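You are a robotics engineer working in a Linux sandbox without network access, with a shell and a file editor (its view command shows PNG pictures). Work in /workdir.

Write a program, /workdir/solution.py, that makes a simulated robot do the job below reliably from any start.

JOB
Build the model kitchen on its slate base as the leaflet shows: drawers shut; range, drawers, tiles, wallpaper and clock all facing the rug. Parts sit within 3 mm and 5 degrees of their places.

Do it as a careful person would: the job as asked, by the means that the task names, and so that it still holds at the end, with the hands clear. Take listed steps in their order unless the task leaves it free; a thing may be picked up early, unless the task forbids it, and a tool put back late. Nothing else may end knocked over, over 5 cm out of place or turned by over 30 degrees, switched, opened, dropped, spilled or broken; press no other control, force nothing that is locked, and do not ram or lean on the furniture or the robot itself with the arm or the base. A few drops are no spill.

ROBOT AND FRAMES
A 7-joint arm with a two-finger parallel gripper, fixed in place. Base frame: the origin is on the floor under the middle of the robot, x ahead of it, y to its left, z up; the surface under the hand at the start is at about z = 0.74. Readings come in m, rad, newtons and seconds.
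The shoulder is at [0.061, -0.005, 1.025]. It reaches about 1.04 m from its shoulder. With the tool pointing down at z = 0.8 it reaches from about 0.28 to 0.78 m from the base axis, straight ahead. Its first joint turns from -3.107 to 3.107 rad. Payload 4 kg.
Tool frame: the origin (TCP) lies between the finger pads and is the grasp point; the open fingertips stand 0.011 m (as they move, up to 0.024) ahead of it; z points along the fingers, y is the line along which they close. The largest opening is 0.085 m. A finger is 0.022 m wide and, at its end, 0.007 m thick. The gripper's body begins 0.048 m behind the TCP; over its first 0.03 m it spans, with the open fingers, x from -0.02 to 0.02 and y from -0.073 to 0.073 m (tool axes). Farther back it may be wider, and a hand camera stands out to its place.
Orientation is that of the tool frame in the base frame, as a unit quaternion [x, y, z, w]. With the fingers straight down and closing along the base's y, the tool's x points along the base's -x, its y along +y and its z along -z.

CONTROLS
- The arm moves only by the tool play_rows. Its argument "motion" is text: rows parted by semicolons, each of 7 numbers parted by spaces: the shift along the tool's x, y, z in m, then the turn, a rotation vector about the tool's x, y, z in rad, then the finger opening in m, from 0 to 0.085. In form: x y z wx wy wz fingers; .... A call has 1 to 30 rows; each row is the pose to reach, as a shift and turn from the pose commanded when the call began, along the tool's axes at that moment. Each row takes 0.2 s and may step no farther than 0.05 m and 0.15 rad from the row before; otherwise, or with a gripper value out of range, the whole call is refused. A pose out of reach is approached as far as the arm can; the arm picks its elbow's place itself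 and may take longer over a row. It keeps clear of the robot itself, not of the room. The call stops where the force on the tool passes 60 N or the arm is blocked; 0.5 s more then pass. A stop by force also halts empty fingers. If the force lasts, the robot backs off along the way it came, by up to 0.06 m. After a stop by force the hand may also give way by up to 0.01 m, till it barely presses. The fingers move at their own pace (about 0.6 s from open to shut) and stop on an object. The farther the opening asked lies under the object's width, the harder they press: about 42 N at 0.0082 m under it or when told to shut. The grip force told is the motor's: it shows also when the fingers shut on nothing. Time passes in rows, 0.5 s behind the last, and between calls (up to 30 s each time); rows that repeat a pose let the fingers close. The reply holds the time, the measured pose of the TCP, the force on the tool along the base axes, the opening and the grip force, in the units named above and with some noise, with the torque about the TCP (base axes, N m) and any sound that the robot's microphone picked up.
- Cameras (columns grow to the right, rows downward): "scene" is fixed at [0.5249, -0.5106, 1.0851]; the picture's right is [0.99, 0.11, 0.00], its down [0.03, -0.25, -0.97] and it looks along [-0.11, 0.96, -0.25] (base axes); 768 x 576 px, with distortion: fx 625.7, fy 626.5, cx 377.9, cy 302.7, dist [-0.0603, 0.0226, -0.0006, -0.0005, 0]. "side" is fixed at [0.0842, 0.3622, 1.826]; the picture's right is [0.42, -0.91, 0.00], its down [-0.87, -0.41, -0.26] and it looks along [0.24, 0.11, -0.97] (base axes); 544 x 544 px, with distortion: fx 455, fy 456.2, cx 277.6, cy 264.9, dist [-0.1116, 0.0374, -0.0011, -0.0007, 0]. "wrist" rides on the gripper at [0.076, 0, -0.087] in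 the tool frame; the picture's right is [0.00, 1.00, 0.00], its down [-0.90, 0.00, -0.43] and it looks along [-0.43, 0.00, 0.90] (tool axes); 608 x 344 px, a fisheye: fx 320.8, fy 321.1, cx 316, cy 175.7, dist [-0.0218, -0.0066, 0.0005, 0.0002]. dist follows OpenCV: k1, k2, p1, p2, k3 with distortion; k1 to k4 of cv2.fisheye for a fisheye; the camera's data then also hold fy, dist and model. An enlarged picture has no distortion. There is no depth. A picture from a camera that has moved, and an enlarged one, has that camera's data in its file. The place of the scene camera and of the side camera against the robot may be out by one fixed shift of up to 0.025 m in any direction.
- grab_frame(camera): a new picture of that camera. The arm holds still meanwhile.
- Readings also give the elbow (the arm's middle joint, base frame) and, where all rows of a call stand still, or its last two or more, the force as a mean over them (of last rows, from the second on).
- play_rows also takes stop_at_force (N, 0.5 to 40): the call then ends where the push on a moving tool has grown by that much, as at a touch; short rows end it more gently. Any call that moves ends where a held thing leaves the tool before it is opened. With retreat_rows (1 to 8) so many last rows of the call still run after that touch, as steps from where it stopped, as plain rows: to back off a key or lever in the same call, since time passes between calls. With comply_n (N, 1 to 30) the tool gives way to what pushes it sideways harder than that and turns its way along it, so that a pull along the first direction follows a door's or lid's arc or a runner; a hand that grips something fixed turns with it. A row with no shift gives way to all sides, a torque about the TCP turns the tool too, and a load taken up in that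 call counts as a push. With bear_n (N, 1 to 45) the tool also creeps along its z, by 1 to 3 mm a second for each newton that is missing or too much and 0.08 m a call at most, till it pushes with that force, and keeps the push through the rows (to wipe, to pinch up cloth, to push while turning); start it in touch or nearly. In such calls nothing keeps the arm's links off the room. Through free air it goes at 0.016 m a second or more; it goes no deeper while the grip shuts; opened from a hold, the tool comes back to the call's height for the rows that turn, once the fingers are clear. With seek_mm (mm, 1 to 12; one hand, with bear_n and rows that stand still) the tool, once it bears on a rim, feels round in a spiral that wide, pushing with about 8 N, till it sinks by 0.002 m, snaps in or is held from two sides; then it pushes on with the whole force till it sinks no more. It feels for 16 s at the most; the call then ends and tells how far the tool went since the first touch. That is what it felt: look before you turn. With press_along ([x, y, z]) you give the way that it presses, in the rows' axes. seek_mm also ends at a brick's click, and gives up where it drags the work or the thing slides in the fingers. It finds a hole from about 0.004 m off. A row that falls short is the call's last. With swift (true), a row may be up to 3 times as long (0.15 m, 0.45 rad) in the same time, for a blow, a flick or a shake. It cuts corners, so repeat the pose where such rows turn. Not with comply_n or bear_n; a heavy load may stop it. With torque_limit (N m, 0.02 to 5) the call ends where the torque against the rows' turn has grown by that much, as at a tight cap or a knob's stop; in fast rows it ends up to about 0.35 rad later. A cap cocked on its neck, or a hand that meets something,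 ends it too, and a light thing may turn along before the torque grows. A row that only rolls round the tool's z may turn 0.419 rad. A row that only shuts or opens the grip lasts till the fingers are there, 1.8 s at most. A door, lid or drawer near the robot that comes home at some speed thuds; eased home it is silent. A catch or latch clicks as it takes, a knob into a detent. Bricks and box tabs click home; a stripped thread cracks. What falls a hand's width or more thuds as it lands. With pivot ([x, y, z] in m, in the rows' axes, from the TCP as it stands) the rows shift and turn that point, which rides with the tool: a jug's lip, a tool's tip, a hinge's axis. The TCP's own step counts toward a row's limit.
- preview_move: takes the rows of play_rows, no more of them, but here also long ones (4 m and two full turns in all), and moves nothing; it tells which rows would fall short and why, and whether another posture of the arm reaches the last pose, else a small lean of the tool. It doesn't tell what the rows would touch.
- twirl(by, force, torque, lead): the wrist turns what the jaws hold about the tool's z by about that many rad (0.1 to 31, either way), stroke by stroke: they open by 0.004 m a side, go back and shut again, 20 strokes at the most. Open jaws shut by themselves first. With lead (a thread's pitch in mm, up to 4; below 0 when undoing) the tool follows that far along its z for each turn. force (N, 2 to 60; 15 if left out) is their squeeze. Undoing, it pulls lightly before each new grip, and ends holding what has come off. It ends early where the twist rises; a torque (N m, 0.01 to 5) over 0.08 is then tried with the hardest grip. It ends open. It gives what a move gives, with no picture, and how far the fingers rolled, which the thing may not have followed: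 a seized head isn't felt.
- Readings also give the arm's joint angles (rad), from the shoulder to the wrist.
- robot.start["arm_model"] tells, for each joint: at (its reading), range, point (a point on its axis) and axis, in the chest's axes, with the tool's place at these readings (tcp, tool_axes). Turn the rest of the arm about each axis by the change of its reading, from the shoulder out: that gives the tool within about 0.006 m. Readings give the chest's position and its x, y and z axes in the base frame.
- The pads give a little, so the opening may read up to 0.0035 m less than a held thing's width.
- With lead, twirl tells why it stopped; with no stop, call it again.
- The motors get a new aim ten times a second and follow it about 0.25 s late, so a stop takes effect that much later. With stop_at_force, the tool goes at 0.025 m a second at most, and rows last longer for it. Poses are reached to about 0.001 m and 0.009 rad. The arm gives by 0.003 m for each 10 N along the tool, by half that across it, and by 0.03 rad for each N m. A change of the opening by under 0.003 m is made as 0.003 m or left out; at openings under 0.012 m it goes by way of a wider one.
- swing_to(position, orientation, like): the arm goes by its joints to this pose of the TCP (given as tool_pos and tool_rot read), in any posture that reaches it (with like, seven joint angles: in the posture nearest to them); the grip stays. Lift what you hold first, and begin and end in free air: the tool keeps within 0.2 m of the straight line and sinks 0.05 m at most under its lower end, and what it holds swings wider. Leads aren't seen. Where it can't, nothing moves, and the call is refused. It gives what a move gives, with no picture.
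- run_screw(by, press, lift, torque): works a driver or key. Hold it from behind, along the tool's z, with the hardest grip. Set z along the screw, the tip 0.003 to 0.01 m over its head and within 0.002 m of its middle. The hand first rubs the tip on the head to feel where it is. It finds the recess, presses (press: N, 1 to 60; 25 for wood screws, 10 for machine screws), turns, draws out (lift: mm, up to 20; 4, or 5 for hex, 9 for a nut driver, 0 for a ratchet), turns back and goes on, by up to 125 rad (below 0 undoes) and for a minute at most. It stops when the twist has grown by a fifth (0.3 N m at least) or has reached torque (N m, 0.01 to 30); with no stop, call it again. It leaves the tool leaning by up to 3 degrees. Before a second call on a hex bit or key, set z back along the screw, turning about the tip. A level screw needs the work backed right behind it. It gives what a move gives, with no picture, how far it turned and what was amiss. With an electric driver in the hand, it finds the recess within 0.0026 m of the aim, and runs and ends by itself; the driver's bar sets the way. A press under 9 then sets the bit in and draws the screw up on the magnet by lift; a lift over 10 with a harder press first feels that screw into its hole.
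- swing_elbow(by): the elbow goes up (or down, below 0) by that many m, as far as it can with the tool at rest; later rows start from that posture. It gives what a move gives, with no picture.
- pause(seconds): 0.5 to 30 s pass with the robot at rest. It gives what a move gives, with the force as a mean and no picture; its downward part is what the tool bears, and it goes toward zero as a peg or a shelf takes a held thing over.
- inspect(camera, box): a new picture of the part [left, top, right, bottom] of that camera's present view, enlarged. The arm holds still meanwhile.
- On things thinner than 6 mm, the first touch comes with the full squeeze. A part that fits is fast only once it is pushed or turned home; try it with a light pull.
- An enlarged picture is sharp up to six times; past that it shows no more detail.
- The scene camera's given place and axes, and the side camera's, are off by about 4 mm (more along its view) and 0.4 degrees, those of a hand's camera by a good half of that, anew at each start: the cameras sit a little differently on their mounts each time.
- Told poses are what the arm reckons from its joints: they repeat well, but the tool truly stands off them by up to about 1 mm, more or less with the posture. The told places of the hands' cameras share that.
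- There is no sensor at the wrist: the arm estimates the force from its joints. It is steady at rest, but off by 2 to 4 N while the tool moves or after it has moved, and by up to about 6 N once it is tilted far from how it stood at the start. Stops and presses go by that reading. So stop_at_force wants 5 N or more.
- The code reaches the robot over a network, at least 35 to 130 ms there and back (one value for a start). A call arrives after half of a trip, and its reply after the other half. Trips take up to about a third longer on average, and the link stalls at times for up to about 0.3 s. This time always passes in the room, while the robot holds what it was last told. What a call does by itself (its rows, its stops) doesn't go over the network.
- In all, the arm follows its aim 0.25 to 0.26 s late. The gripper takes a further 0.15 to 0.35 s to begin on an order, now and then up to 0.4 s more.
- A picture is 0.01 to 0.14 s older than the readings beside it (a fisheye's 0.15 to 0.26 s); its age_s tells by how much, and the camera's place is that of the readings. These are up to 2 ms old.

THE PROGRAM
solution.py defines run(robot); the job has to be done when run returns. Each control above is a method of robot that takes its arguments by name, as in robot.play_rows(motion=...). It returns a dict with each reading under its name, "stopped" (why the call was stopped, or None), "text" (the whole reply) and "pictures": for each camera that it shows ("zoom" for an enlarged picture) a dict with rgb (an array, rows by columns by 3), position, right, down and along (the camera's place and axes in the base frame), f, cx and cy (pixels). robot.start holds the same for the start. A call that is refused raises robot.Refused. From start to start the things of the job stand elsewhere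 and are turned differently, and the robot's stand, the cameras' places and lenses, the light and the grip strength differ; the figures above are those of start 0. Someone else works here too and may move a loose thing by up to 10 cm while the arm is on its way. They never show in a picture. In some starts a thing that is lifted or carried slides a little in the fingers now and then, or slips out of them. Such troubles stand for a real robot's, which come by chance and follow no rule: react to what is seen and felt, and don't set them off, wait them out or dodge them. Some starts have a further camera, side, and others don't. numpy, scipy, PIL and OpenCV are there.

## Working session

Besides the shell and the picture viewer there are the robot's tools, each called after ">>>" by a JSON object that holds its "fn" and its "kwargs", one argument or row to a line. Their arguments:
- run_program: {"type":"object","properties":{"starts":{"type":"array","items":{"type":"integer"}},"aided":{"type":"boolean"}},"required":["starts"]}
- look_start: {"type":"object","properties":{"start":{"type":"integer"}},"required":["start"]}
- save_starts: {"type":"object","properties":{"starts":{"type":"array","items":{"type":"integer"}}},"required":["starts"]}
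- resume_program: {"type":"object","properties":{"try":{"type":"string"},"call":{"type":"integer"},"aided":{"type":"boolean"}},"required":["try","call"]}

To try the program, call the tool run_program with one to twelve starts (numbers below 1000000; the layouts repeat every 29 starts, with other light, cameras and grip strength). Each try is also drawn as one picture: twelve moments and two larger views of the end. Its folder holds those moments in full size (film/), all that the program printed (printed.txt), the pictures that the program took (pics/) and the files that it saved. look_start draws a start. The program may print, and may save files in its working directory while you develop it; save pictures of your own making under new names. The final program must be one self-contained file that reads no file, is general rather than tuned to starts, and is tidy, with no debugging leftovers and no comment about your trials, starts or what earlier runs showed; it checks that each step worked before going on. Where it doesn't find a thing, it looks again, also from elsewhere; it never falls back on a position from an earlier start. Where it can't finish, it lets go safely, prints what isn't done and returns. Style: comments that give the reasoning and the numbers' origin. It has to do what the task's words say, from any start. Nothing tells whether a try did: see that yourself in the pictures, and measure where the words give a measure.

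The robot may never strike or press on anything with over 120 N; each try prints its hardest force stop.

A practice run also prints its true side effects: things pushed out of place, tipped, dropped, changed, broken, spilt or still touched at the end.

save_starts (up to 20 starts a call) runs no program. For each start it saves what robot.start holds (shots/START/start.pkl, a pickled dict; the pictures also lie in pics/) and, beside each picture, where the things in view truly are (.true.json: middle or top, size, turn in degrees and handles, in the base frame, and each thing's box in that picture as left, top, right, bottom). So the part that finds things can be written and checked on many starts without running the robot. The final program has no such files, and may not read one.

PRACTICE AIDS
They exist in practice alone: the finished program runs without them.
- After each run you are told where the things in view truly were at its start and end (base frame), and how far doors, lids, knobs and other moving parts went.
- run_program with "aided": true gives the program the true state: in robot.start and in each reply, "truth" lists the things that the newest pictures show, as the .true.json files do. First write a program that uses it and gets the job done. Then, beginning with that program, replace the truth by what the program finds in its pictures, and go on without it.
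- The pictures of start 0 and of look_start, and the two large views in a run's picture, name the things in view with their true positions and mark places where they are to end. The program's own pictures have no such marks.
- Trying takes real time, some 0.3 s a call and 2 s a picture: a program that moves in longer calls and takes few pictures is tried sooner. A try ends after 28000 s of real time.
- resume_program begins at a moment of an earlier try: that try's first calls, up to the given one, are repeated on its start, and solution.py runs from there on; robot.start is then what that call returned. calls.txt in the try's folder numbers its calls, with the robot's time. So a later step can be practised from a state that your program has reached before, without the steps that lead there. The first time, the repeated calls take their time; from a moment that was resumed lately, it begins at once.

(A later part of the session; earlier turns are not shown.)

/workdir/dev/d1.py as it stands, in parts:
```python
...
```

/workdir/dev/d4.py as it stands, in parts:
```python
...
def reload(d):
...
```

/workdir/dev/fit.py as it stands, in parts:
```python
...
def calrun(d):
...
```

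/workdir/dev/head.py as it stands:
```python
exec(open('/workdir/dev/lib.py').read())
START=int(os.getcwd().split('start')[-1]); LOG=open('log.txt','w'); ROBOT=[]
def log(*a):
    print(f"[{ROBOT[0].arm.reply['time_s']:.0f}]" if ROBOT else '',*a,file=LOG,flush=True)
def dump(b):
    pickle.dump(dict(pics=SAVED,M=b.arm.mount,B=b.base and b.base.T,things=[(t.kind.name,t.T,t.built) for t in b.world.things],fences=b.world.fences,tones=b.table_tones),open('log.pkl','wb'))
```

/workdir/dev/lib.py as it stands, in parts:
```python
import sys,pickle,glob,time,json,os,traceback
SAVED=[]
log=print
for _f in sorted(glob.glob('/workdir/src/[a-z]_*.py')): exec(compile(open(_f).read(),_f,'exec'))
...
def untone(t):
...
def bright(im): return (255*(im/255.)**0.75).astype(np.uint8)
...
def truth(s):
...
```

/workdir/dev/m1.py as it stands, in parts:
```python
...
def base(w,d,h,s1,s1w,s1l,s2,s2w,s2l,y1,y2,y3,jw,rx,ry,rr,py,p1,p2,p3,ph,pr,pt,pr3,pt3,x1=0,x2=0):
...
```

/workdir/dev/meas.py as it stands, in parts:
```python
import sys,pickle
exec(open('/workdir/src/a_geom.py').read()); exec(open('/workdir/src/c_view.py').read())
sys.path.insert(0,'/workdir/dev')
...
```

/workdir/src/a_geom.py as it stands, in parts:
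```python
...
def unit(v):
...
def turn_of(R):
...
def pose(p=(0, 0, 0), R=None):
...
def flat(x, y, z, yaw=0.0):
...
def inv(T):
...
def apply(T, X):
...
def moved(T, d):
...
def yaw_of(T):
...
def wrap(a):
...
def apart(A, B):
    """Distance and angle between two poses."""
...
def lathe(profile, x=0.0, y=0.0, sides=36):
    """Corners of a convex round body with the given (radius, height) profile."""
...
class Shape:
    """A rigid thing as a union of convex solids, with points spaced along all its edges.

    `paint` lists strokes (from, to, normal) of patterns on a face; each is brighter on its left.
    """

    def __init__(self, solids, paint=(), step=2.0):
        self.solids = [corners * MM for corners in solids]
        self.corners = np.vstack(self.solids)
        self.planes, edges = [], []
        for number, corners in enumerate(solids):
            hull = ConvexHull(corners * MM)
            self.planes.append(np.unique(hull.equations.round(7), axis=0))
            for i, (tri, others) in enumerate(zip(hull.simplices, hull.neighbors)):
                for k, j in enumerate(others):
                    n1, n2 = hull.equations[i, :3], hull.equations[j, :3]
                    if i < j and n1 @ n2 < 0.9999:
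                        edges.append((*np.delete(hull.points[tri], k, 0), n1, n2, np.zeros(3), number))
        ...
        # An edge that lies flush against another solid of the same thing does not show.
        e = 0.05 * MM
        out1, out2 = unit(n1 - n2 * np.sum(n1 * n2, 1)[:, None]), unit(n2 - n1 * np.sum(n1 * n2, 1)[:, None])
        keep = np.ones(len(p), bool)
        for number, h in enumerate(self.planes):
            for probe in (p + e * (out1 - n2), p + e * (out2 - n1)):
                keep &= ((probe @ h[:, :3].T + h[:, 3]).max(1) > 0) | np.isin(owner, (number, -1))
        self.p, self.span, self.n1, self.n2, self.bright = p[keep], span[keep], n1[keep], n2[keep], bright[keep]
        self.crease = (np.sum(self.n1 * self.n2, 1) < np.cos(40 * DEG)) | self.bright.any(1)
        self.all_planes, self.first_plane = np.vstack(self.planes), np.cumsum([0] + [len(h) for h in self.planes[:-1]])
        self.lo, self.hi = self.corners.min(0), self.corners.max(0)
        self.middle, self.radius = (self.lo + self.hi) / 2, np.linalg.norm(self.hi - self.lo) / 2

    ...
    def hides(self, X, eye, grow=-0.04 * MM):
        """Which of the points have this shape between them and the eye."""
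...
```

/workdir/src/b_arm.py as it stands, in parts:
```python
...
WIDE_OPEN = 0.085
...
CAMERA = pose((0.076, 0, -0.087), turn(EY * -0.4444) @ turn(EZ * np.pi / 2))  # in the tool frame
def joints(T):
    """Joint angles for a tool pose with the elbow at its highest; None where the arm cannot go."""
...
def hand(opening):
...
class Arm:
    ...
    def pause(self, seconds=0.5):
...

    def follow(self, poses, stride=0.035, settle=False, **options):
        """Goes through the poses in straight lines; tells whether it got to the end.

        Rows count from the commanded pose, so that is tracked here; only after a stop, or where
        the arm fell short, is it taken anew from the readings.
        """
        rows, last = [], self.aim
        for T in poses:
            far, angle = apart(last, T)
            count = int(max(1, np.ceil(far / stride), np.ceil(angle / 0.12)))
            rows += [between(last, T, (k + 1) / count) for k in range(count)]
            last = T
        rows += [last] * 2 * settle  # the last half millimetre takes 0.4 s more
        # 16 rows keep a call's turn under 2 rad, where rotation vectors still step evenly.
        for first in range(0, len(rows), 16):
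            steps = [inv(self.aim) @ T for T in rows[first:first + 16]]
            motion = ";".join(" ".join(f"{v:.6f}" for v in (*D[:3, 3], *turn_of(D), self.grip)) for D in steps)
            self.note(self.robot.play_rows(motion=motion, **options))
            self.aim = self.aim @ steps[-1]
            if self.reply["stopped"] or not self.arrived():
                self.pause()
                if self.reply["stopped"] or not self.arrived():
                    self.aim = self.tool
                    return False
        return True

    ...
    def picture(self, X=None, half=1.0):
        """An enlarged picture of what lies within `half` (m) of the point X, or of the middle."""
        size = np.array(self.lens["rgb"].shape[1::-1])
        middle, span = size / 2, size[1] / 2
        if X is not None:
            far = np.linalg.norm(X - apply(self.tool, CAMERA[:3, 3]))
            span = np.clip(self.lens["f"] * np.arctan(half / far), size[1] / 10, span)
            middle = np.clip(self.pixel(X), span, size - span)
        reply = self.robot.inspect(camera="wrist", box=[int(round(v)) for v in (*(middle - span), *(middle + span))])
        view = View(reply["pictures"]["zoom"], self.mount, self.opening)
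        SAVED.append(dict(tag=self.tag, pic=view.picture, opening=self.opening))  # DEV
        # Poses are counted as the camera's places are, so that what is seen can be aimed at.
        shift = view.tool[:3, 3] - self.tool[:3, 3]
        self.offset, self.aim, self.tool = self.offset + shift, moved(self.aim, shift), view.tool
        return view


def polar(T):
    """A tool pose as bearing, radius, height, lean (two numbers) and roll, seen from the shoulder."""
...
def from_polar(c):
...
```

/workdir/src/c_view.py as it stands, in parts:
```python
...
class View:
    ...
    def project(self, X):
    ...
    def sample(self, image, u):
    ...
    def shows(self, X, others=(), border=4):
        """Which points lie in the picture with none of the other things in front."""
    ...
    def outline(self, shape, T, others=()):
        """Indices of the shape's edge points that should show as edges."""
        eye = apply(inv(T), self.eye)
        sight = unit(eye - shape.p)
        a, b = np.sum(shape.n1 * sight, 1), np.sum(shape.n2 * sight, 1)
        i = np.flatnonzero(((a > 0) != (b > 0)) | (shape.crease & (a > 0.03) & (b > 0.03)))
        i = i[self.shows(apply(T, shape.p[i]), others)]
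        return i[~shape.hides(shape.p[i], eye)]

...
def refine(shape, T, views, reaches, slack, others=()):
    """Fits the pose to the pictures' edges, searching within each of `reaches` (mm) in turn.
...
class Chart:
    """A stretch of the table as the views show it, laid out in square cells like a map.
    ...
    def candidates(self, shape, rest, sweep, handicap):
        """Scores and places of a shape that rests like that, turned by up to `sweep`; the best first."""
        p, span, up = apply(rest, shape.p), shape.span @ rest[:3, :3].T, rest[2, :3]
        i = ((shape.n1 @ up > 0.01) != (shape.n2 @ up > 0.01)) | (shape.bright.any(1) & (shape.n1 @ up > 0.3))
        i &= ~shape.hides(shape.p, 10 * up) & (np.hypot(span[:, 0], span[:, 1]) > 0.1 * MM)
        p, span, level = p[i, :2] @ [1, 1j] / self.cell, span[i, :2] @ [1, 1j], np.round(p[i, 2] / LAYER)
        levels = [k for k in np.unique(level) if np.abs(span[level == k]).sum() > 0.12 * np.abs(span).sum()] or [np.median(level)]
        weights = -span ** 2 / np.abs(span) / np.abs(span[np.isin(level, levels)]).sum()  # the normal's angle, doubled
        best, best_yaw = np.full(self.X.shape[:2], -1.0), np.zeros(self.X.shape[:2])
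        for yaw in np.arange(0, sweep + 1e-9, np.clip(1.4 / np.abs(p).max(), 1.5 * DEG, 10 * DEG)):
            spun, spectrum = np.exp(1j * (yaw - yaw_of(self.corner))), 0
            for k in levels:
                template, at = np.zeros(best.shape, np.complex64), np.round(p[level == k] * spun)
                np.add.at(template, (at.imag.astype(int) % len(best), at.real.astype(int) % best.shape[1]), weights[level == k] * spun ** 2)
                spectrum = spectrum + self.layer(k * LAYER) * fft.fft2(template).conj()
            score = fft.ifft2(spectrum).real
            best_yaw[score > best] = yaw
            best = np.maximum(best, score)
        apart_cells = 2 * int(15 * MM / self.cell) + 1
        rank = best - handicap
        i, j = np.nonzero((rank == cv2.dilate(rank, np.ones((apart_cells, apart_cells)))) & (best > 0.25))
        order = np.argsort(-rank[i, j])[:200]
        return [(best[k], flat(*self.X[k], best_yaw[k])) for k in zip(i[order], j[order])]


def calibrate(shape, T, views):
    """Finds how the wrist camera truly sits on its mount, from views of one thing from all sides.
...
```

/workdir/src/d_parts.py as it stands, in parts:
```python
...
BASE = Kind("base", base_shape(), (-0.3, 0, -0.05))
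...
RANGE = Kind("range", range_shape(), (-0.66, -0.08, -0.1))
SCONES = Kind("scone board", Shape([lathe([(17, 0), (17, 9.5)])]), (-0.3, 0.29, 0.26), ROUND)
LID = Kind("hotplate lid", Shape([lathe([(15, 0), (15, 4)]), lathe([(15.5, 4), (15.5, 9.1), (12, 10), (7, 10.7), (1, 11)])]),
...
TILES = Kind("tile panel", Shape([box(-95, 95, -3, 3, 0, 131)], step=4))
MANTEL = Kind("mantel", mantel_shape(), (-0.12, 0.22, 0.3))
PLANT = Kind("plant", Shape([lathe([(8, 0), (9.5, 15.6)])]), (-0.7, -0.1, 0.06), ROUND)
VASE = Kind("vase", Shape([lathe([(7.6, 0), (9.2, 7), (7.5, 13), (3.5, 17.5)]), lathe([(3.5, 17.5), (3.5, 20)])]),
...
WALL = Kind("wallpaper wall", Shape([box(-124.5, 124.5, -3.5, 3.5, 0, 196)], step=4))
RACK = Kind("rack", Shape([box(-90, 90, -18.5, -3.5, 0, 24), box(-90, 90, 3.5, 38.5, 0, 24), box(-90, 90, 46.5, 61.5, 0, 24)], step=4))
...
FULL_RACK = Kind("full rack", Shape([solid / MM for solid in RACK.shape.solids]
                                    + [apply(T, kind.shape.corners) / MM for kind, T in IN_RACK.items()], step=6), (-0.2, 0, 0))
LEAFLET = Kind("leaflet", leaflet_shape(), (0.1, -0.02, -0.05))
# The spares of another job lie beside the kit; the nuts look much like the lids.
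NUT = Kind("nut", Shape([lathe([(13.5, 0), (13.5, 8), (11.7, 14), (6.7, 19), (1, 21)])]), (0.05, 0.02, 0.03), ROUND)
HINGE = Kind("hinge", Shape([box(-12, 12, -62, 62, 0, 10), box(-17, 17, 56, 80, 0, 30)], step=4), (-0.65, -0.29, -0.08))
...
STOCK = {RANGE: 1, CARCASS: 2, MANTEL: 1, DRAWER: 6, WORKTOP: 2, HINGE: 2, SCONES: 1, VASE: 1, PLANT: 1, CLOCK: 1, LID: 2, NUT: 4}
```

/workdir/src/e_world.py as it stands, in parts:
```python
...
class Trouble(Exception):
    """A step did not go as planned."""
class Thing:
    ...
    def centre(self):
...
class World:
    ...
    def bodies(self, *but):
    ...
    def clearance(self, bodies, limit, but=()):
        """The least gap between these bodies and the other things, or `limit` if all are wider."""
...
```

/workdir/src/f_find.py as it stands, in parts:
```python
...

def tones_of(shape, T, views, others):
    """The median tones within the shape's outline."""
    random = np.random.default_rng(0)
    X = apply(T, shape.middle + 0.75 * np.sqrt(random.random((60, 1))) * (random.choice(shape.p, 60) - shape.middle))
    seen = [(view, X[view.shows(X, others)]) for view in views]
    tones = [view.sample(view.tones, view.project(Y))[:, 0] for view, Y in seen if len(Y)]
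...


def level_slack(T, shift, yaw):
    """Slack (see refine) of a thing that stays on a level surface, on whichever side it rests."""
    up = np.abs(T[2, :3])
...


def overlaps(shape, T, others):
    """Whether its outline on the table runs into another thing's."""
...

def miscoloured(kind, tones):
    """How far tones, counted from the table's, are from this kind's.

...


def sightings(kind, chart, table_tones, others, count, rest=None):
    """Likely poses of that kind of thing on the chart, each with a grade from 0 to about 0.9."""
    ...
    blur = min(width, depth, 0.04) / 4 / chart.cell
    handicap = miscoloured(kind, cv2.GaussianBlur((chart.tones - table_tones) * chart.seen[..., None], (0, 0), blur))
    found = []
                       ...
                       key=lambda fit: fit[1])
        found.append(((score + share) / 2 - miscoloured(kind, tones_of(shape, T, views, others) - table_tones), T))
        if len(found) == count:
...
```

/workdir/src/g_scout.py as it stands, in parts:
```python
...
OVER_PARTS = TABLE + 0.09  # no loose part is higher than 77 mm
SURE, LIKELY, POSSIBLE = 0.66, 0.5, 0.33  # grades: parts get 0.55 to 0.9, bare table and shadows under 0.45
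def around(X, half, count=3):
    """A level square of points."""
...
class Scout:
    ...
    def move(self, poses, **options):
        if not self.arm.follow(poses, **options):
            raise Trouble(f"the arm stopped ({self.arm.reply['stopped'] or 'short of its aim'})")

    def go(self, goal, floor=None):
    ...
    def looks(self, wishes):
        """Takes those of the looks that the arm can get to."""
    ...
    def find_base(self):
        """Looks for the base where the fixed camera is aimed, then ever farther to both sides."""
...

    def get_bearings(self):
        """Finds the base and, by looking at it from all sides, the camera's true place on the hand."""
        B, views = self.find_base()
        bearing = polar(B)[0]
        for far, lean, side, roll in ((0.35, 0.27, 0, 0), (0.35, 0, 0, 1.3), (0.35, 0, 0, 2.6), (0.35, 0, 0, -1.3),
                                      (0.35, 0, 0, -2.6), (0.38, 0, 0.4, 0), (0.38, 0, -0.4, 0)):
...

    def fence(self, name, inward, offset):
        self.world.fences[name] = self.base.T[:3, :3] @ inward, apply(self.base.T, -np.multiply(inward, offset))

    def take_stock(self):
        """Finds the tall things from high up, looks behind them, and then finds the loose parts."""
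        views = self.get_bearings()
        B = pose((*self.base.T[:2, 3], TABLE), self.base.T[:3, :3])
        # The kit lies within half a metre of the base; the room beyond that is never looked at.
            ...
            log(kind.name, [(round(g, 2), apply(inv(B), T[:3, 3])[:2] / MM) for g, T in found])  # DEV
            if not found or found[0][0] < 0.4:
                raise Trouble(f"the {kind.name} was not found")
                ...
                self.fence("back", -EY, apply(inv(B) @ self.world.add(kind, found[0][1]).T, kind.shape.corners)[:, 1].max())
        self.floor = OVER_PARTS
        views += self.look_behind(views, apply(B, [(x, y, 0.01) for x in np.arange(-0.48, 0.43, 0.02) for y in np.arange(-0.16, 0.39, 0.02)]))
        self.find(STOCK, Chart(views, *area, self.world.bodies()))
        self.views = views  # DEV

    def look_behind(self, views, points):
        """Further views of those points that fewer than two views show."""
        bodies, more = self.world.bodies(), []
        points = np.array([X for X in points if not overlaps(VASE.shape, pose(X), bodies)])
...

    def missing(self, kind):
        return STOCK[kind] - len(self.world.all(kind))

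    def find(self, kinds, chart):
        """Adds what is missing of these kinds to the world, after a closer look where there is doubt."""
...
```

View /workdir/view/a.png

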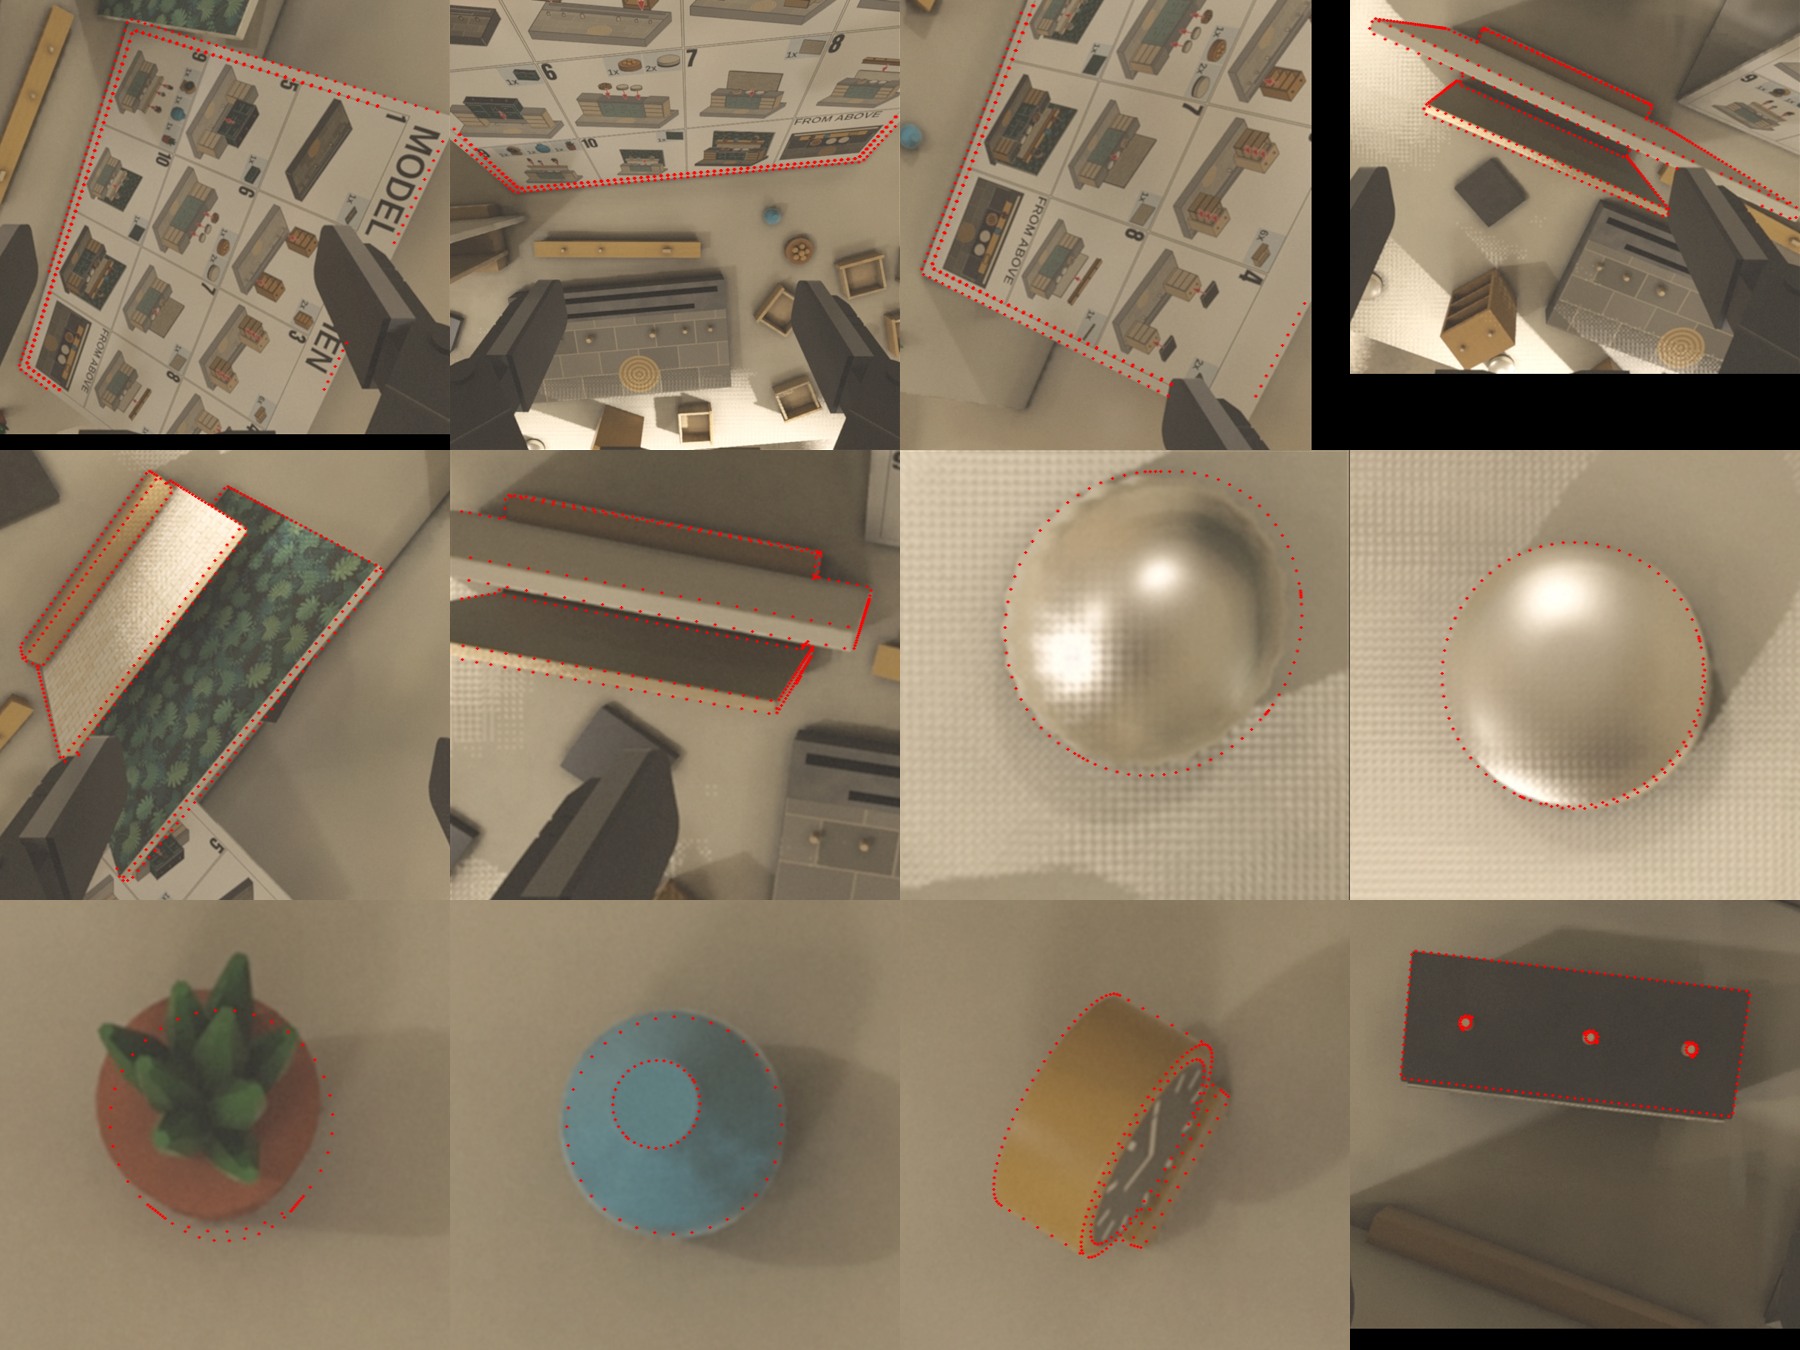

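```bash
cd /workdir; python3 - <<'E'
s=open('src/a_geom.py').read()
s=s.replace('''each is brighter on its left.
    """

    def __init__(self, solids, paint=(), step=2.0):
''','''each is brighter on its left.
    `vague` solids stand for parts without a clear outline: they take up room and hide, no more.
    """

    def __init__(self, solids, paint=(), step=2.0, vague=()):
        sharp, solids = len(solids), [*solids, *vague]
''')
s=s.replace('''        self.crease =''','''        self.sharp = np.array(owner)[keep] < sharp
        self.crease =''')
open('src/a_geom.py','w').write(s)
s=open('src/c_view.py').read()
s=s.replace('''np.flatnonzero(((a > 0) != (b > 0)) | (shape.crease & (a > 0.03) & (b > 0.03)))''','''np.flatnonzero(shape.sharp & (((a > 0) != (b > 0)) | (shape.crease & (a > 0.03) & (b > 0.03))))''')
s=s.replace("i &= ~shape.hides(shape.p, 10 * up)","i &= shape.sharp & ~shape.hides(shape.p, 10 * up)")
open('src/c_view.py','w').write(s)
s=open('src/d_parts.py').read()
s=s.replace("Shape([lathe([(17, 0), (17, 9.5)])])","Shape([lathe([(17, 0), (17, 9.5)])], vague=[lathe([(13.5, 9.5), (12.5, 18)], sides=12)])")
s=s.replace("Shape([lathe([(8, 0), (9.5, 15.6)])])","Shape([lathe([(8, 0), (9.5, 15.6)])], vague=[lathe([(5, 15.6), (9, 26), (4, 35)], sides=12)])")
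s=s.replace("[(13.5, 0), (13.5, 8), (11.7, 14), (6.7, 19), (1, 21)]","[(12.4, 0), (12.4, 8), (10.7, 14), (6.2, 18.5), (1, 20)]")
open('src/d_parts.py','w').write(s)
s=open('src/f_find.py').read()
a=s.index('def tones_of'); b=s.index('def level_slack')
s=s[:a]+s[b:]
a=s.index('def miscoloured'); b=s.index('def sightings')
s=s[:a]+'''def off_hue(kind, tones, table_tones):
    """How far tones are from this kind's hue, which is counted from the table's. Full sun washes hues out."""
    hue, seen, glare = kind.colour[1:], (tones - table_tones)[..., 1:], np.clip((tones[..., 0] - 4.9) / 0.4, 0, 1)
    depth = np.clip(seen @ hue / (hue @ hue + 1e-6), 0.75 - 0.55 * glare, 1.3)
    return np.maximum(np.linalg.norm(seen - depth[..., None] * hue, axis=-1) - 0.07 - 0.1 * glare, 0)


def off_colour(kind, T, views, table_tones, others):
    """How much the colour within the outline speaks against this kind; brightness counts against the table round it."""
    shape, random, offs = kind.shape, np.random.default_rng(0), []
    inside = apply(T, shape.middle + 0.75 * np.sqrt(random.random((60, 1))) * (random.choice(shape.p, 60) - shape.middle))
    outside = lathe([(shape.radius + 0.012, TABLE)], *apply(T, shape.middle)[:2])
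    for view in views:
        spots = inside[view.shows(inside, others)], outside[view.shows(outside, [*others, (shape, T)])]
        if all(map(len, spots)):
            tones, table = (np.median(view.sample(view.tones, view.project(X))[:, 0], 0) for X in spots)
            offs.append(0.6 * off_hue(kind, tones, table_tones) + 0.08 * np.clip(abs(tones[0] - table[0] - kind.colour[0]) - 0.35, 0, 1))
    return np.median(offs) if offs else 0.1


'''+s[b:]
s=s.replace("miscoloured(kind, cv2.GaussianBlur((chart.tones - table_tones) * chart.seen[..., None], (0, 0), blur))","0.6 * off_hue(kind, cv2.GaussianBlur(np.where(chart.seen[..., None], chart.tones, table_tones), (0, 0), blur), table_tones)")
s=s.replace("miscoloured(kind, tones_of(shape, T, views, others) - table_tones), T))","off_colour(kind, T, views, table_tones, others), T))\n        NOTE.append((found[-1][0], score, share))  # DEV")
open('src/f_find.py','w').write(s)
s=open('src/g_scout.py').read()
s=s.replace('''            raise Trouble(f"the arm stopped''','''            log("STOP", self.arm.reply["joint angles"], joints(poses[-1]), polar(poses[-1]), apart(poses[-1], self.arm.tool), self.arm.reply["text"][:150].replace("\\n", " "))  # DEV
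            raise Trouble(f"the arm stopped''')
s=s.replace('''        self.views = views  # DEV
''','').replace('''        self.find(STOCK,''','''        self.arm.tag = "examine"  # DEV
        self.find(STOCK,''')
open('src/g_scout.py','w').write(s)
s=open('dev/lib.py').read()
s=s.replace("SAVED=[]\n","SAVED=[]; NOTE=[]\n")
open('dev/lib.py','w').write(s)
E
cat > dev/d5.py <<'E'
exec(open('/workdir/dev/d4.py').read().split("\nif __name__")[0])
L,V,B,TH=reload(sys.argv[1]); V=V[:int(sys.argv[2])]; th=truth(int(sys.argv[1].split('start')[-1]))
fixed=[(k.shape,T) for k,T in TH if k in(BASE,RACK,TILES,WALL,LEAFLET)]
C=Chart(V,B@flat(-.6,-.21,0),(1.14,.62),fixed); tt=L['tones']; print(tt)
for kind in [FULL_RACK,LEAFLET]+list(STOCK):
    oth=fixed[:1] if kind is FULL_RACK else fixed[:4] if kind is LEAFLET else [(k.shape,T) for k,T in TH if k is not kind]
    if kind in (FULL_RACK,LEAFLET): CC=Chart(V,B@flat(-.6,-.21,0),(1.14,.62),fixed[:1],.002)
    NOTE.clear(); res=sightings(kind,CC if kind in (FULL_RACK,LEAFLET) else C,tt,oth,STOCK.get(kind,1)+3); N={n[0]:n for n in NOTE}
    print(kind.name,' | '.join('%.2f=%.2f,%.2f'%N[g]+' @%d,%d'%tuple(apply(inv(B),T[:3,3])[:2]*1e3) for g,T in res[:STOCK.get(kind,1)+1]))
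cv2.imwrite('view/a.png',bright(untone(C.tones))[::-1])
E
python3 dev/d5.py runs/016_start5 28 2>&1 | tail -20
```

```text
[4.73 0.19 0.23]
full rack 0.51=0.59,0.44 @-227,132 | 0.35=0.40,0.33 @-226,175
leaflet 0.44=0.52,0.36 @101,201 | 0.38=0.54,0.22 @-376,406
range 0.57=0.75,0.40 @-253,305 | 0.34=0.43,0.33 @-512,94
carcass 0.68=0.68,0.67 @-24,-135 | 0.62=0.74,0.51 @-208,-82 | 0.25=0.40,0.26 @511,-148
mantel 0.63=0.82,0.44 @6,124 | 0.34=0.42,0.30 @331,-175
drawer 0.68=0.72,0.64 @224,-110 | 0.66=0.78,0.55 @387,65 | 0.66=0.76,0.56 @310,58 | 0.63=0.76,0.54 @82,-138 | 0.63=0.75,0.51 @373,-25 | 0.63=0.71,0.54 @208,19 | 0.31=0.37,0.31 @385,-207
worktop 0.63=0.72,0.54 @-375,-45 | 0.56=0.70,0.41 @-248,36 | 0.27=0.41,0.23 @519,-166
hinge 0.40=0.70,0.32 @-542,93 | 0.39=0.58,0.31 @-583,105 | 0.38=0.65,0.36 @-475,98
scone board 0.74=0.87,0.61 @233,98 | 0.37=0.37,0.40 @-151,-160
vase 0.57=0.66,0.48 @201,146 | 0.33=0.40,0.30 @-540,45
plant 0.55=0.64,0.50 @383,191 | 0.31=0.59,0.38 @-538,46
clock 0.50=0.48,0.52 @301,-37 | 0.32=0.57,0.38 @-542,178
hotplate lid 0.44=0.51,0.37 @-334,-117 | 0.32=0.35,0.32 @-587,151 | 0.30=0.37,0.24 @-156,-156
nut 0.56=0.60,0.53 @-479,-8 | 0.53=0.61,0.44 @-541,-9 | 0.41=0.44,0.38 @-475,-63 | 0.38=0.39,0.37 @-535,-67 | 0.33=0.38,0.30 @-585,153
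```

```bash
cd /workdir; cat > dev/d6.py <<'E'
exec(open('/workdir/dev/d4.py').read().split("\nif __name__")[0])
def perview(V,B):
  for k,v in enumerate(V):
    if len(v.outline(BASE.shape,B))>400:
        T,sh=refine(BASE.shape,B,[v],(5,4,3,2,1.5,1,1),np.array([.01,.01,0,0,0,.02])); print(k,round(sh,2),(T[:3,3]-B[:3,3])*1e3,round((yaw_of(T)-yaw_of(B))/DEG,2),v.l['pic'].get('age_s') if hasattr(v,'l') else '',end=' ; ')
  print()
L,V,B,TH=reload('runs/016_start5'); perview(V[:28],B)
V,M,B,n=calrun('runs/015_start5'); print(M[:3,3]*1e3,turn_of(M)/DEG); perview(V,B)
E
python3 dev/d6.py 2>&1 | tail
```

```text
0 0.63 [-0.29 -0.03  0.  ] 0.13 0.184 ; 1 0.56 [-0.43  1.12  0.  ] 0.13 0.166 ; 3 0.8 [0.29 0.04 0.  ] -0.06 0.179 ; 4 0.79 [0.22 0.07 0.  ] -0.03 0.181 ; 5 0.8 [-0.21 -0.59  0.  ] -0.06 0.175 ; 6 0.82 [0.07 0.34 0.  ] 0.1 0.19 ; 7 0.79 [0.05 0.16 0.  ] -0.04 0.175 ; 8 0.79 [ 0.56 -0.1   0.  ] -0.14 0.194 ; 9 0.79 [ 0.02 -0.3  -0.  ] 0.04 0.185 ; 11 0.49 [0.38 0.81 0.  ] -0.08 0.17 ; 12 0.62 [ 1.33 -0.04  0.  ] 0.03 0.185 ; 13 0.7 [ 0.44 -0.38 -0.  ] 0.06 0.166 ; 14 0.6 [ 0.93 -1.85 -0.  ] -0.06 0.17 ; 17 0.61 [ 1.05 -0.95 -0.  ] -0.12 0.183 ; 18 0.59 [-0.53 -0.44  0.  ] 0.09 0.162 ; 19 0.61 [-0.08  0.69  0.  ] -0.17 0.164 ; 20 0.54 [0.63 0.49 0.  ] -0.3 0.176 ; 23 0.9 [ 1.26 -0.38 -0.  ] -0.1 0.181 ; 
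[-2.15  0.84  0.52] [ 0.06  0.08 -0.09]
0 0.66 [0.09 0.29 0.  ] 0.03  ; 1 0.66 [-0.39  0.48  0.  ] -0.1  ; 3 0.82 [0.02 0.33 0.  ] -0.0  ; 4 0.84 [0.07 0.05 0.  ] 0.01  ; 5 0.83 [ 0.15 -0.03  0.  ] -0.1  ; 6 0.83 [ 0.06 -0.04  0.  ] 0.07  ; 7 0.82 [ 0.12 -0.02  0.  ] -0.05  ; 8 0.81 [ 0.14 -0.55  0.  ] -0.09  ; 9 0.8 [-0.09 -0.17 -0.  ] 0.05  ; 11 0.68 [-0.53  0.38  0.  ] -0.23  ; 12 0.69 [-0.1   0.27  0.  ] 0.01  ; 13 0.75 [0.5  0.15 0.  ] 0.05  ; 14 0.76 [ 1.01 -0.61 -0.  ] 0.04  ; 17 0.72 [0.19 0.46 0.  ] -0.12  ; 18 0.71 [ 1.24 -0.14  0.  ] 0.34  ; 
```

```bash
cd /workdir; python3 - <<'E'
s=open('src/b_arm.py').read()
s=s.replace("def follow(self, poses, stride=0.035, settle=False, **options):","def follow(self, poses, stride=0.035, **options):")
s=s.replace("        rows += [last] * 2 * settle  # the last half millimetre takes 0.4 s more\n","")
s=s.replace('''or of the middle."""
''','''or of the middle."""
        self.pause()  # the picture is 0.2 s old, and the arm takes a while over its last millimetre
''')
open('src/b_arm.py','w').write(s)
s=open('src/g_scout.py').read()
a=s.index('    def get_bearings'); b=s.index('    def fence')
s=s[:a]+'''    def calibrate(self, B, views, gazes):
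        """Adds views of the base from all sides, and works out from them where the camera truly sits on the hand."""
        for far, lean, side, roll in gazes:
            R = from_polar([polar(B)[0], 0, 0, side, -lean, roll])[:3, :3]
            T = pose(B[:3, 3] - R @ (CAMERA[:3, 3] + far * SIGHT), R)
            T = moved(T, EZ * max(self.floor + 0.015 - T[2, 3], 0))
            if joints(T) is not None and self.world.clearance([(hand(WIDE_OPEN), T)], 0.02) > CRUISE_MARGIN:
                self.go(T)
                views.append(self.arm.picture(B[:3, 3], 0.16))
        self.arm.mount[:], B, agreed = calibrate(BASE.shape, B, views)
        log("calibrated", agreed, self.arm.mount[:3, 3] / MM, turn_of(self.arm.mount) / DEG, B[:3, 3] / MM, yaw_of(B) / DEG)  # DEV
        if agreed < 4:
            raise Trouble("the views of the base do not agree")
        return B

'''+s[b:]
s=s.replace('''        views = self.get_bearings()
''','''        B, views = self.find_base()
        self.base = self.world.add(BASE, self.calibrate(B, views, [(0.35, 0, 0, roll) for roll in (1.3, 2.6, -1.3, -2.6)]))
''')
s=s.replace('''        self.floor = OVER_PARTS
''','''        self.floor = OVER_PARTS
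        # Only views from another distance tell a shift of the camera from a tilt.
        self.base.T = self.calibrate(self.base.T, views, [(0.19, 0, 0, roll) for roll in (0, 1.4, 2.8, -1.4, -2.8)])
''')
s=s.replace('''        self.find(STOCK, Chart(views, *area, self.world.bodies()))
''','''        self.find(STOCK, Chart(views, *area, self.world.bodies()))
        for round_ in range(2):
            if all(self.missing(kind) <= 0 for kind in STOCK if kind not in (NUT, HINGE)):
                break
            self.comb(STOCK, B @ flat(-0.52, -0.19, 0), (0.96, 0.58))
''')
s=s.replace('''    def missing(self''','''    def comb(self, kinds, corner, size):
        """Searches an area with fresh views from close by, each from a side of its own."""
        xs, ys = (np.linspace(0, s, 2 * int(np.ceil(s / 0.17)) + 1)[1::2] for s in size)
        spots = [apply(corner, (x, y, 0.01)) for k, y in enumerate(ys) for x in xs[::1 - 2 * (k % 2)]]
        spots = [X for X in spots if not overlaps(VASE.shape, pose(X), [thing.body for thing in self.world.all(LEAFLET)])]
        views = self.looks((around(X, 0.07), 0.26, EZ + 0.25 * unit(self.world.random.normal(size=3))) for X in spots)
        self.find(kinds, Chart(views, corner @ flat(-0.03, -0.03, 0), np.add(size, 0.06), self.world.bodies(), 1.2 * MM))

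    def missing(self''')
s=s.replace("found[0][0] < 0.4:","found[0][0] < POSSIBLE:")
open('src/g_scout.py','w').write(s)
s=open('src/c_view.py').read()
s=s.replace('''    for view in views:
        shifts =''','''    for view in views:
        if len(view.outline(shape, T)) < 0.3 * len(shape.p):
            continue
        shifts =''')
open('src/c_view.py','w').write(s)
E
cat >> dev/head.py <<'E'
NAME={'model unit carcass':CARCASS,'model drawer':DRAWER,'model worktop':WORKTOP,'model range':RANGE,'model scone board':SCONES,'model hotplate lid':LID,'model tile panel':TILES,'model wallpaper wall':WALL}
def compare(b):
    out=[]
    for t in truth(START):
        k=NAME[t['name']]; c=np.array(t['centre'][:2]); m=min(b.world.all(k),key=lambda x:np.linalg.norm(x.centre[:2]-c),default=None)
        if m is None: out.append(k.name[:4]+' MISSING'); continue
        d=np.linalg.norm(m.centre[:2]-c)/MM; a=wrap((yaw_of(m.T)-t['yaw']*DEG)*k.turns)/max(k.turns,1)/DEG
        if d>2.5 or abs(a)>2: out.append(f"{k.name[:4]} {d:.1f}mm {a:.0f}deg")
    log('COMPARE',out)
E
sed -i 's/        log(.missing/        compare(b); log('"'"'missing/' solution.py; cat solution.py
```

```text
exec(open('/workdir/dev/head.py').read())
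def run(robot):
    b=Scout(robot); ROBOT.append(b)
    try:
        b.take_stock()
        compare(b); log('missing',[k.name for k in STOCK if b.missing(k)>0])
    except Exception: log(traceback.format_exc())
    dump(b)
```

>>> {"fn": "run_program", "kwargs": {
  "starts": [5,16,12,0]
}}

```text
start 5: the program ran to its end; ended at 344 s after 213 calls; force stops 0; side effects: none; picture: runs/017_start5/film.png
truly, at the start (base frame, m): model range middle [0.433, 0.762, 0.778], turned -32.0 degrees; model hotplate lid middle [0.075, 0.517, 0.746], turned 118.0 degrees; model hotplate lid middle [0.173, 0.36, 0.746], turned 86.0 degrees; model scone board middle [0.63, 0.273, 0.749], turned -39.0 degrees; model unit carcass middle [0.283, 0.289, 0.776], turned -71.0 degrees; model worktop middle [0.098, 0.6, 0.744], turned -163.0 degrees; model drawer middle [0.557, 0.235, 0.749], turned -174.0 degrees; model drawer middle [0.657, 0.191, 0.749], turned 146.0 degrees; model drawer middle [0.357, 0.211, 0.749], turned 43.0 degrees; model unit carcass middle [0.192, 0.455, 0.776], turned -171.0 degrees; model worktop middle [0.247, 0.568, 0.744], turned 106.0 degrees; model drawer middle [0.476, 0.132, 0.749], turned -27.0 degrees; model drawer middle [0.642, 0.088, 0.749], turned -126.0 degrees; model drawer middle [0.717, 0.143, 0.749], turned -47.0 degrees; model tile panel middle [0.329, 0.622, 0.81], turned -47.0 degrees; model wallpaper wall middle [0.362, 0.653, 0.843], turned -47.0 degrees
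truly, at the end (base frame, m): model range middle [0.433, 0.762, 0.778], turned -32.0 degrees; model hotplate lid middle [0.075, 0.517, 0.746], turned 118.0 degrees; model hotplate lid middle [0.173, 0.36, 0.746], turned 86.0 degrees; model scone board middle [0.63, 0.273, 0.749], turned -39.0 degrees; model unit carcass middle [0.283, 0.289, 0.776], turned -71.0 degrees; model worktop middle [0.098, 0.6, 0.744], turned -163.0 degrees; model drawer middle [0.557, 0.235, 0.749], turned -174.0 degrees; model drawer middle [0.657, 0.191, 0.749], turned 146.0 degrees; model drawer middle [0.357, 0.211, 0.749], turned 43.0 degrees; model unit carcass middle [0.192, 0.455, 0.776], turned -171.0 degrees; model worktop middle [0.247, 0.568, 0.744], turned 106.0 degrees; model drawer middle [0.476, 0.132, 0.749], turned -27.0 degrees; model drawer middle [0.642, 0.088, 0.749], turned -126.0 degrees; model drawer middle [0.717, 0.143, 0.749], turned -47.0 degrees; model tile panel middle [0.329, 0.622, 0.81], turned -47.0 degrees; model wallpaper wall middle [0.362, 0.653, 0.843], turned -47.0 degrees

start 16: the program ran to its end; ended at 251 s after 149 calls; force stops 0; side effects: none; picture: runs/017_start16/film.png
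truly, at the start (base frame, m): model range middle [0.234, 0.692, 0.778], turned -44.0 degrees; model hotplate lid middle [-0.014, 0.677, 0.746], turned -121.0 degrees; model hotplate lid middle [0.113, 0.742, 0.746], turned -94.0 degrees; model scone board middle [0.663, 0.209, 0.749], turned -62.0 degrees; model unit carcass middle [0.187, 0.601, 0.776], turned -53.0 degrees; model worktop middle [0.044, 0.614, 0.744], turned 88.0 degrees; model drawer middle [0.471, 0.304, 0.749], turned 145.0 degrees; model drawer middle [0.33, 0.312, 0.749], turned -177.0 degrees; model drawer middle [0.544, 0.389, 0.749], turned 83.0 degrees; model unit carcass middle [0.24, 0.402, 0.776], turned 56.0 degrees; model worktop middle [0.181, 0.463, 0.744], turned -143.0 degrees; model drawer middle [0.55, 0.122, 0.749], turned 167.0 degrees; model drawer middle [0.512, 0.213, 0.749], turned 23.0 degrees; model drawer middle [0.687, 0.347, 0.749], turned -64.0 degrees; model tile panel middle [0.241, 0.786, 0.81], turned -41.0 degrees; model wallpaper wall middle [0.271, 0.819, 0.843], turned -41.0 degrees
truly, at the end (base frame, m): model range middle [0.234, 0.692, 0.778], turned -44.0 degrees; model hotplate lid middle [-0.014, 0.677, 0.746], turned -121.0 degrees; model hotplate lid middle [0.113, 0.742, 0.746], turned -94.0 degrees; model scone board middle [0.663, 0.209, 0.749], turned -62.0 degrees; model unit carcass middle [0.187, 0.601, 0.776], turned -53.0 degrees; model worktop middle [0.044, 0.614, 0.744], turned 88.0 degrees; model drawer middle [0.471, 0.304, 0.749], turned 145.0 degrees; model drawer middle [0.33, 0.312, 0.749], turned -177.0 degrees; model drawer middle [0.544, 0.389, 0.749], turned 83.0 degrees; model unit carcass middle [0.24, 0.402, 0.776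], turned 56.0 degrees; model worktop middle [0.181, 0.463, 0.744], turned -143.0 degrees; model drawer middle [0.55, 0.122, 0.749], turned 167.0 degrees; model drawer middle [0.512, 0.213, 0.749], turned 23.0 degrees; model drawer middle [0.687, 0.347, 0.749], turned -64.0 degrees; model tile panel middle [0.241, 0.786, 0.81], turned -41.0 degrees; model wallpaper wall middle [0.271, 0.819, 0.843], turned -41.0 degrees

start 12: the program ran to its end; ended at 380 s after 228 calls; force stops 0; side effects: none; picture: runs/017_start12/film.png
truly, at the start (base frame, m): model range middle [0.254, 0.575, 0.778], turned -51.0 degrees; model hotplate lid middle [0.072, 0.5, 0.746], turned 162.0 degrees; model hotplate lid middle [0.073, 0.624, 0.746], turned -110.0 degrees; model scone board middle [0.516, 0.096, 0.749], turned -21.0 degrees; model unit carcass middle [0.179, 0.543, 0.776], turned -43.0 degrees; model worktop middle [0.148, 0.466, 0.744], turned 20.0 degrees; model drawer middle [0.378, 0.193, 0.749], turned 30.0 degrees; model drawer middle [0.682, 0.108, 0.749], turned -173.0 degrees; model drawer middle [0.837, 0.251, 0.749], turned 102.0 degrees; model unit carcass middle [0.241, 0.485, 0.776], turned -43.0 degrees; model worktop middle [0.206, 0.356, 0.744], turned -15.0 degrees; model drawer middle [0.598, 0.295, 0.749], turned 76.0 degrees; model drawer middle [0.539, 0.176, 0.749], turned -76.0 degrees; model drawer middle [0.567, 0.015, 0.749], turned -162.0 degrees; model tile panel middle [0.284, 0.663, 0.81], turned -38.0 degrees; model wallpaper wall middle [0.312, 0.698, 0.843], turned -38.0 degrees
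truly, at the end (base frame, m): model range middle [0.254, 0.575, 0.778], turned -51.0 degrees; model hotplate lid middle [0.072, 0.5, 0.746], turned 162.0 degrees; model hotplate lid middle [0.073, 0.624, 0.746], turned -110.0 degrees; model scone board middle [0.516, 0.096, 0.749], turned -21.0 degrees; model unit carcass middle [0.179, 0.543, 0.776], turned -43.0 degrees; model worktop middle [0.148, 0.466, 0.744], turned 20.0 degrees; model drawer middle [0.378, 0.193, 0.749], turned 30.0 degrees; model drawer middle [0.682, 0.108, 0.749], turned -173.0 degrees; model drawer middle [0.837, 0.251, 0.749], turned 102.0 degrees; model unit carcass middle [0.241, 0.485, 0.776], turned -43.0 degrees; model worktop middle [0.206, 0.356, 0.744], turned -15.0 degrees; model drawer middle [0.598, 0.295, 0.749], turned 76.0 degrees; model drawer middle [0.539, 0.176, 0.749], turned -76.0 degrees; model drawer middle [0.567, 0.015, 0.749], turned -162.0 degrees; model tile panel middle [0.284, 0.663, 0.81], turned -38.0 degrees; model wallpaper wall middle [0.312, 0.698, 0.843], turned -38.0 degrees

start 0: the program ran to its end; ended at 236 s after 140 calls; force stops 0; side effects: none; picture: runs/017_start0/film.png
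truly, at the start (base frame, m): model range middle [0.253, 0.615, 0.778], turned -35.0 degrees; model hotplate lid middle [0.015, 0.649, 0.746], turned 38.0 degrees; model hotplate lid middle [0.074, 0.616, 0.746], turned 36.0 degrees; model scone board middle [0.518, 0.253, 0.749], turned -68.0 degrees; model unit carcass middle [0.241, 0.397, 0.776], turned -46.0 degrees; model worktop middle [0.138, 0.57, 0.744], turned -47.0 degrees; model drawer middle [0.59, 0.284, 0.749], turned 74.0 degrees; model drawer middle [0.618, 0.111, 0.749], turned 102.0 degrees; model drawer middle [0.42, 0.243, 0.749], turned 126.0 degrees; model unit carcass middle [0.111, 0.703, 0.776], turned -15.0 degrees; model worktop middle [0.187, 0.502, 0.744], turned -49.0 degrees; model drawer middle [0.349, 0.29, 0.749], turned 132.0 degrees; model drawer middle [0.674, 0.328, 0.749], turned 104.0 degrees; model drawer middle [0.602, 0.428, 0.749], turned 71.0 degrees; model tile panel middle [0.332, 0.76, 0.81], turned -26.0 degrees; model wallpaper wall middle [0.351, 0.8, 0.843], turned -26.0 degrees
truly, at the end (base frame, m): model range middle [0.253, 0.615, 0.778], turned -35.0 degrees; model hotplate lid middle [0.015, 0.649, 0.746], turned 38.0 degrees; model hotplate lid middle [0.074, 0.616, 0.746], turned 36.0 degrees; model scone board middle [0.518, 0.253, 0.749], turned -68.0 degrees; model unit carcass middle [0.241, 0.397, 0.776], turned -46.0 degrees; model worktop middle [0.138, 0.57, 0.744], turned -47.0 degrees; model drawer middle [0.59, 0.284, 0.749], turned 74.0 degrees; model drawer middle [0.618, 0.111, 0.749], turned 102.0 degrees; model drawer middle [0.42, 0.243, 0.749], turned 126.0 degrees; model unit carcass middle [0.111, 0.703, 0.776], turned -15.0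 degrees; model worktop middle [0.187, 0.502, 0.744], turned -49.0 degrees; model drawer middle [0.349, 0.29, 0.749], turned 132.0 degrees; model drawer middle [0.674, 0.328, 0.749], turned 104.0 degrees; model drawer middle [0.602, 0.428, 0.749], turned 71.0 degrees; model tile panel middle [0.332, 0.76, 0.81], turned -26.0 degrees; model wallpaper wall middle [0.351, 0.8, 0.843], turned -26.0 degrees
```

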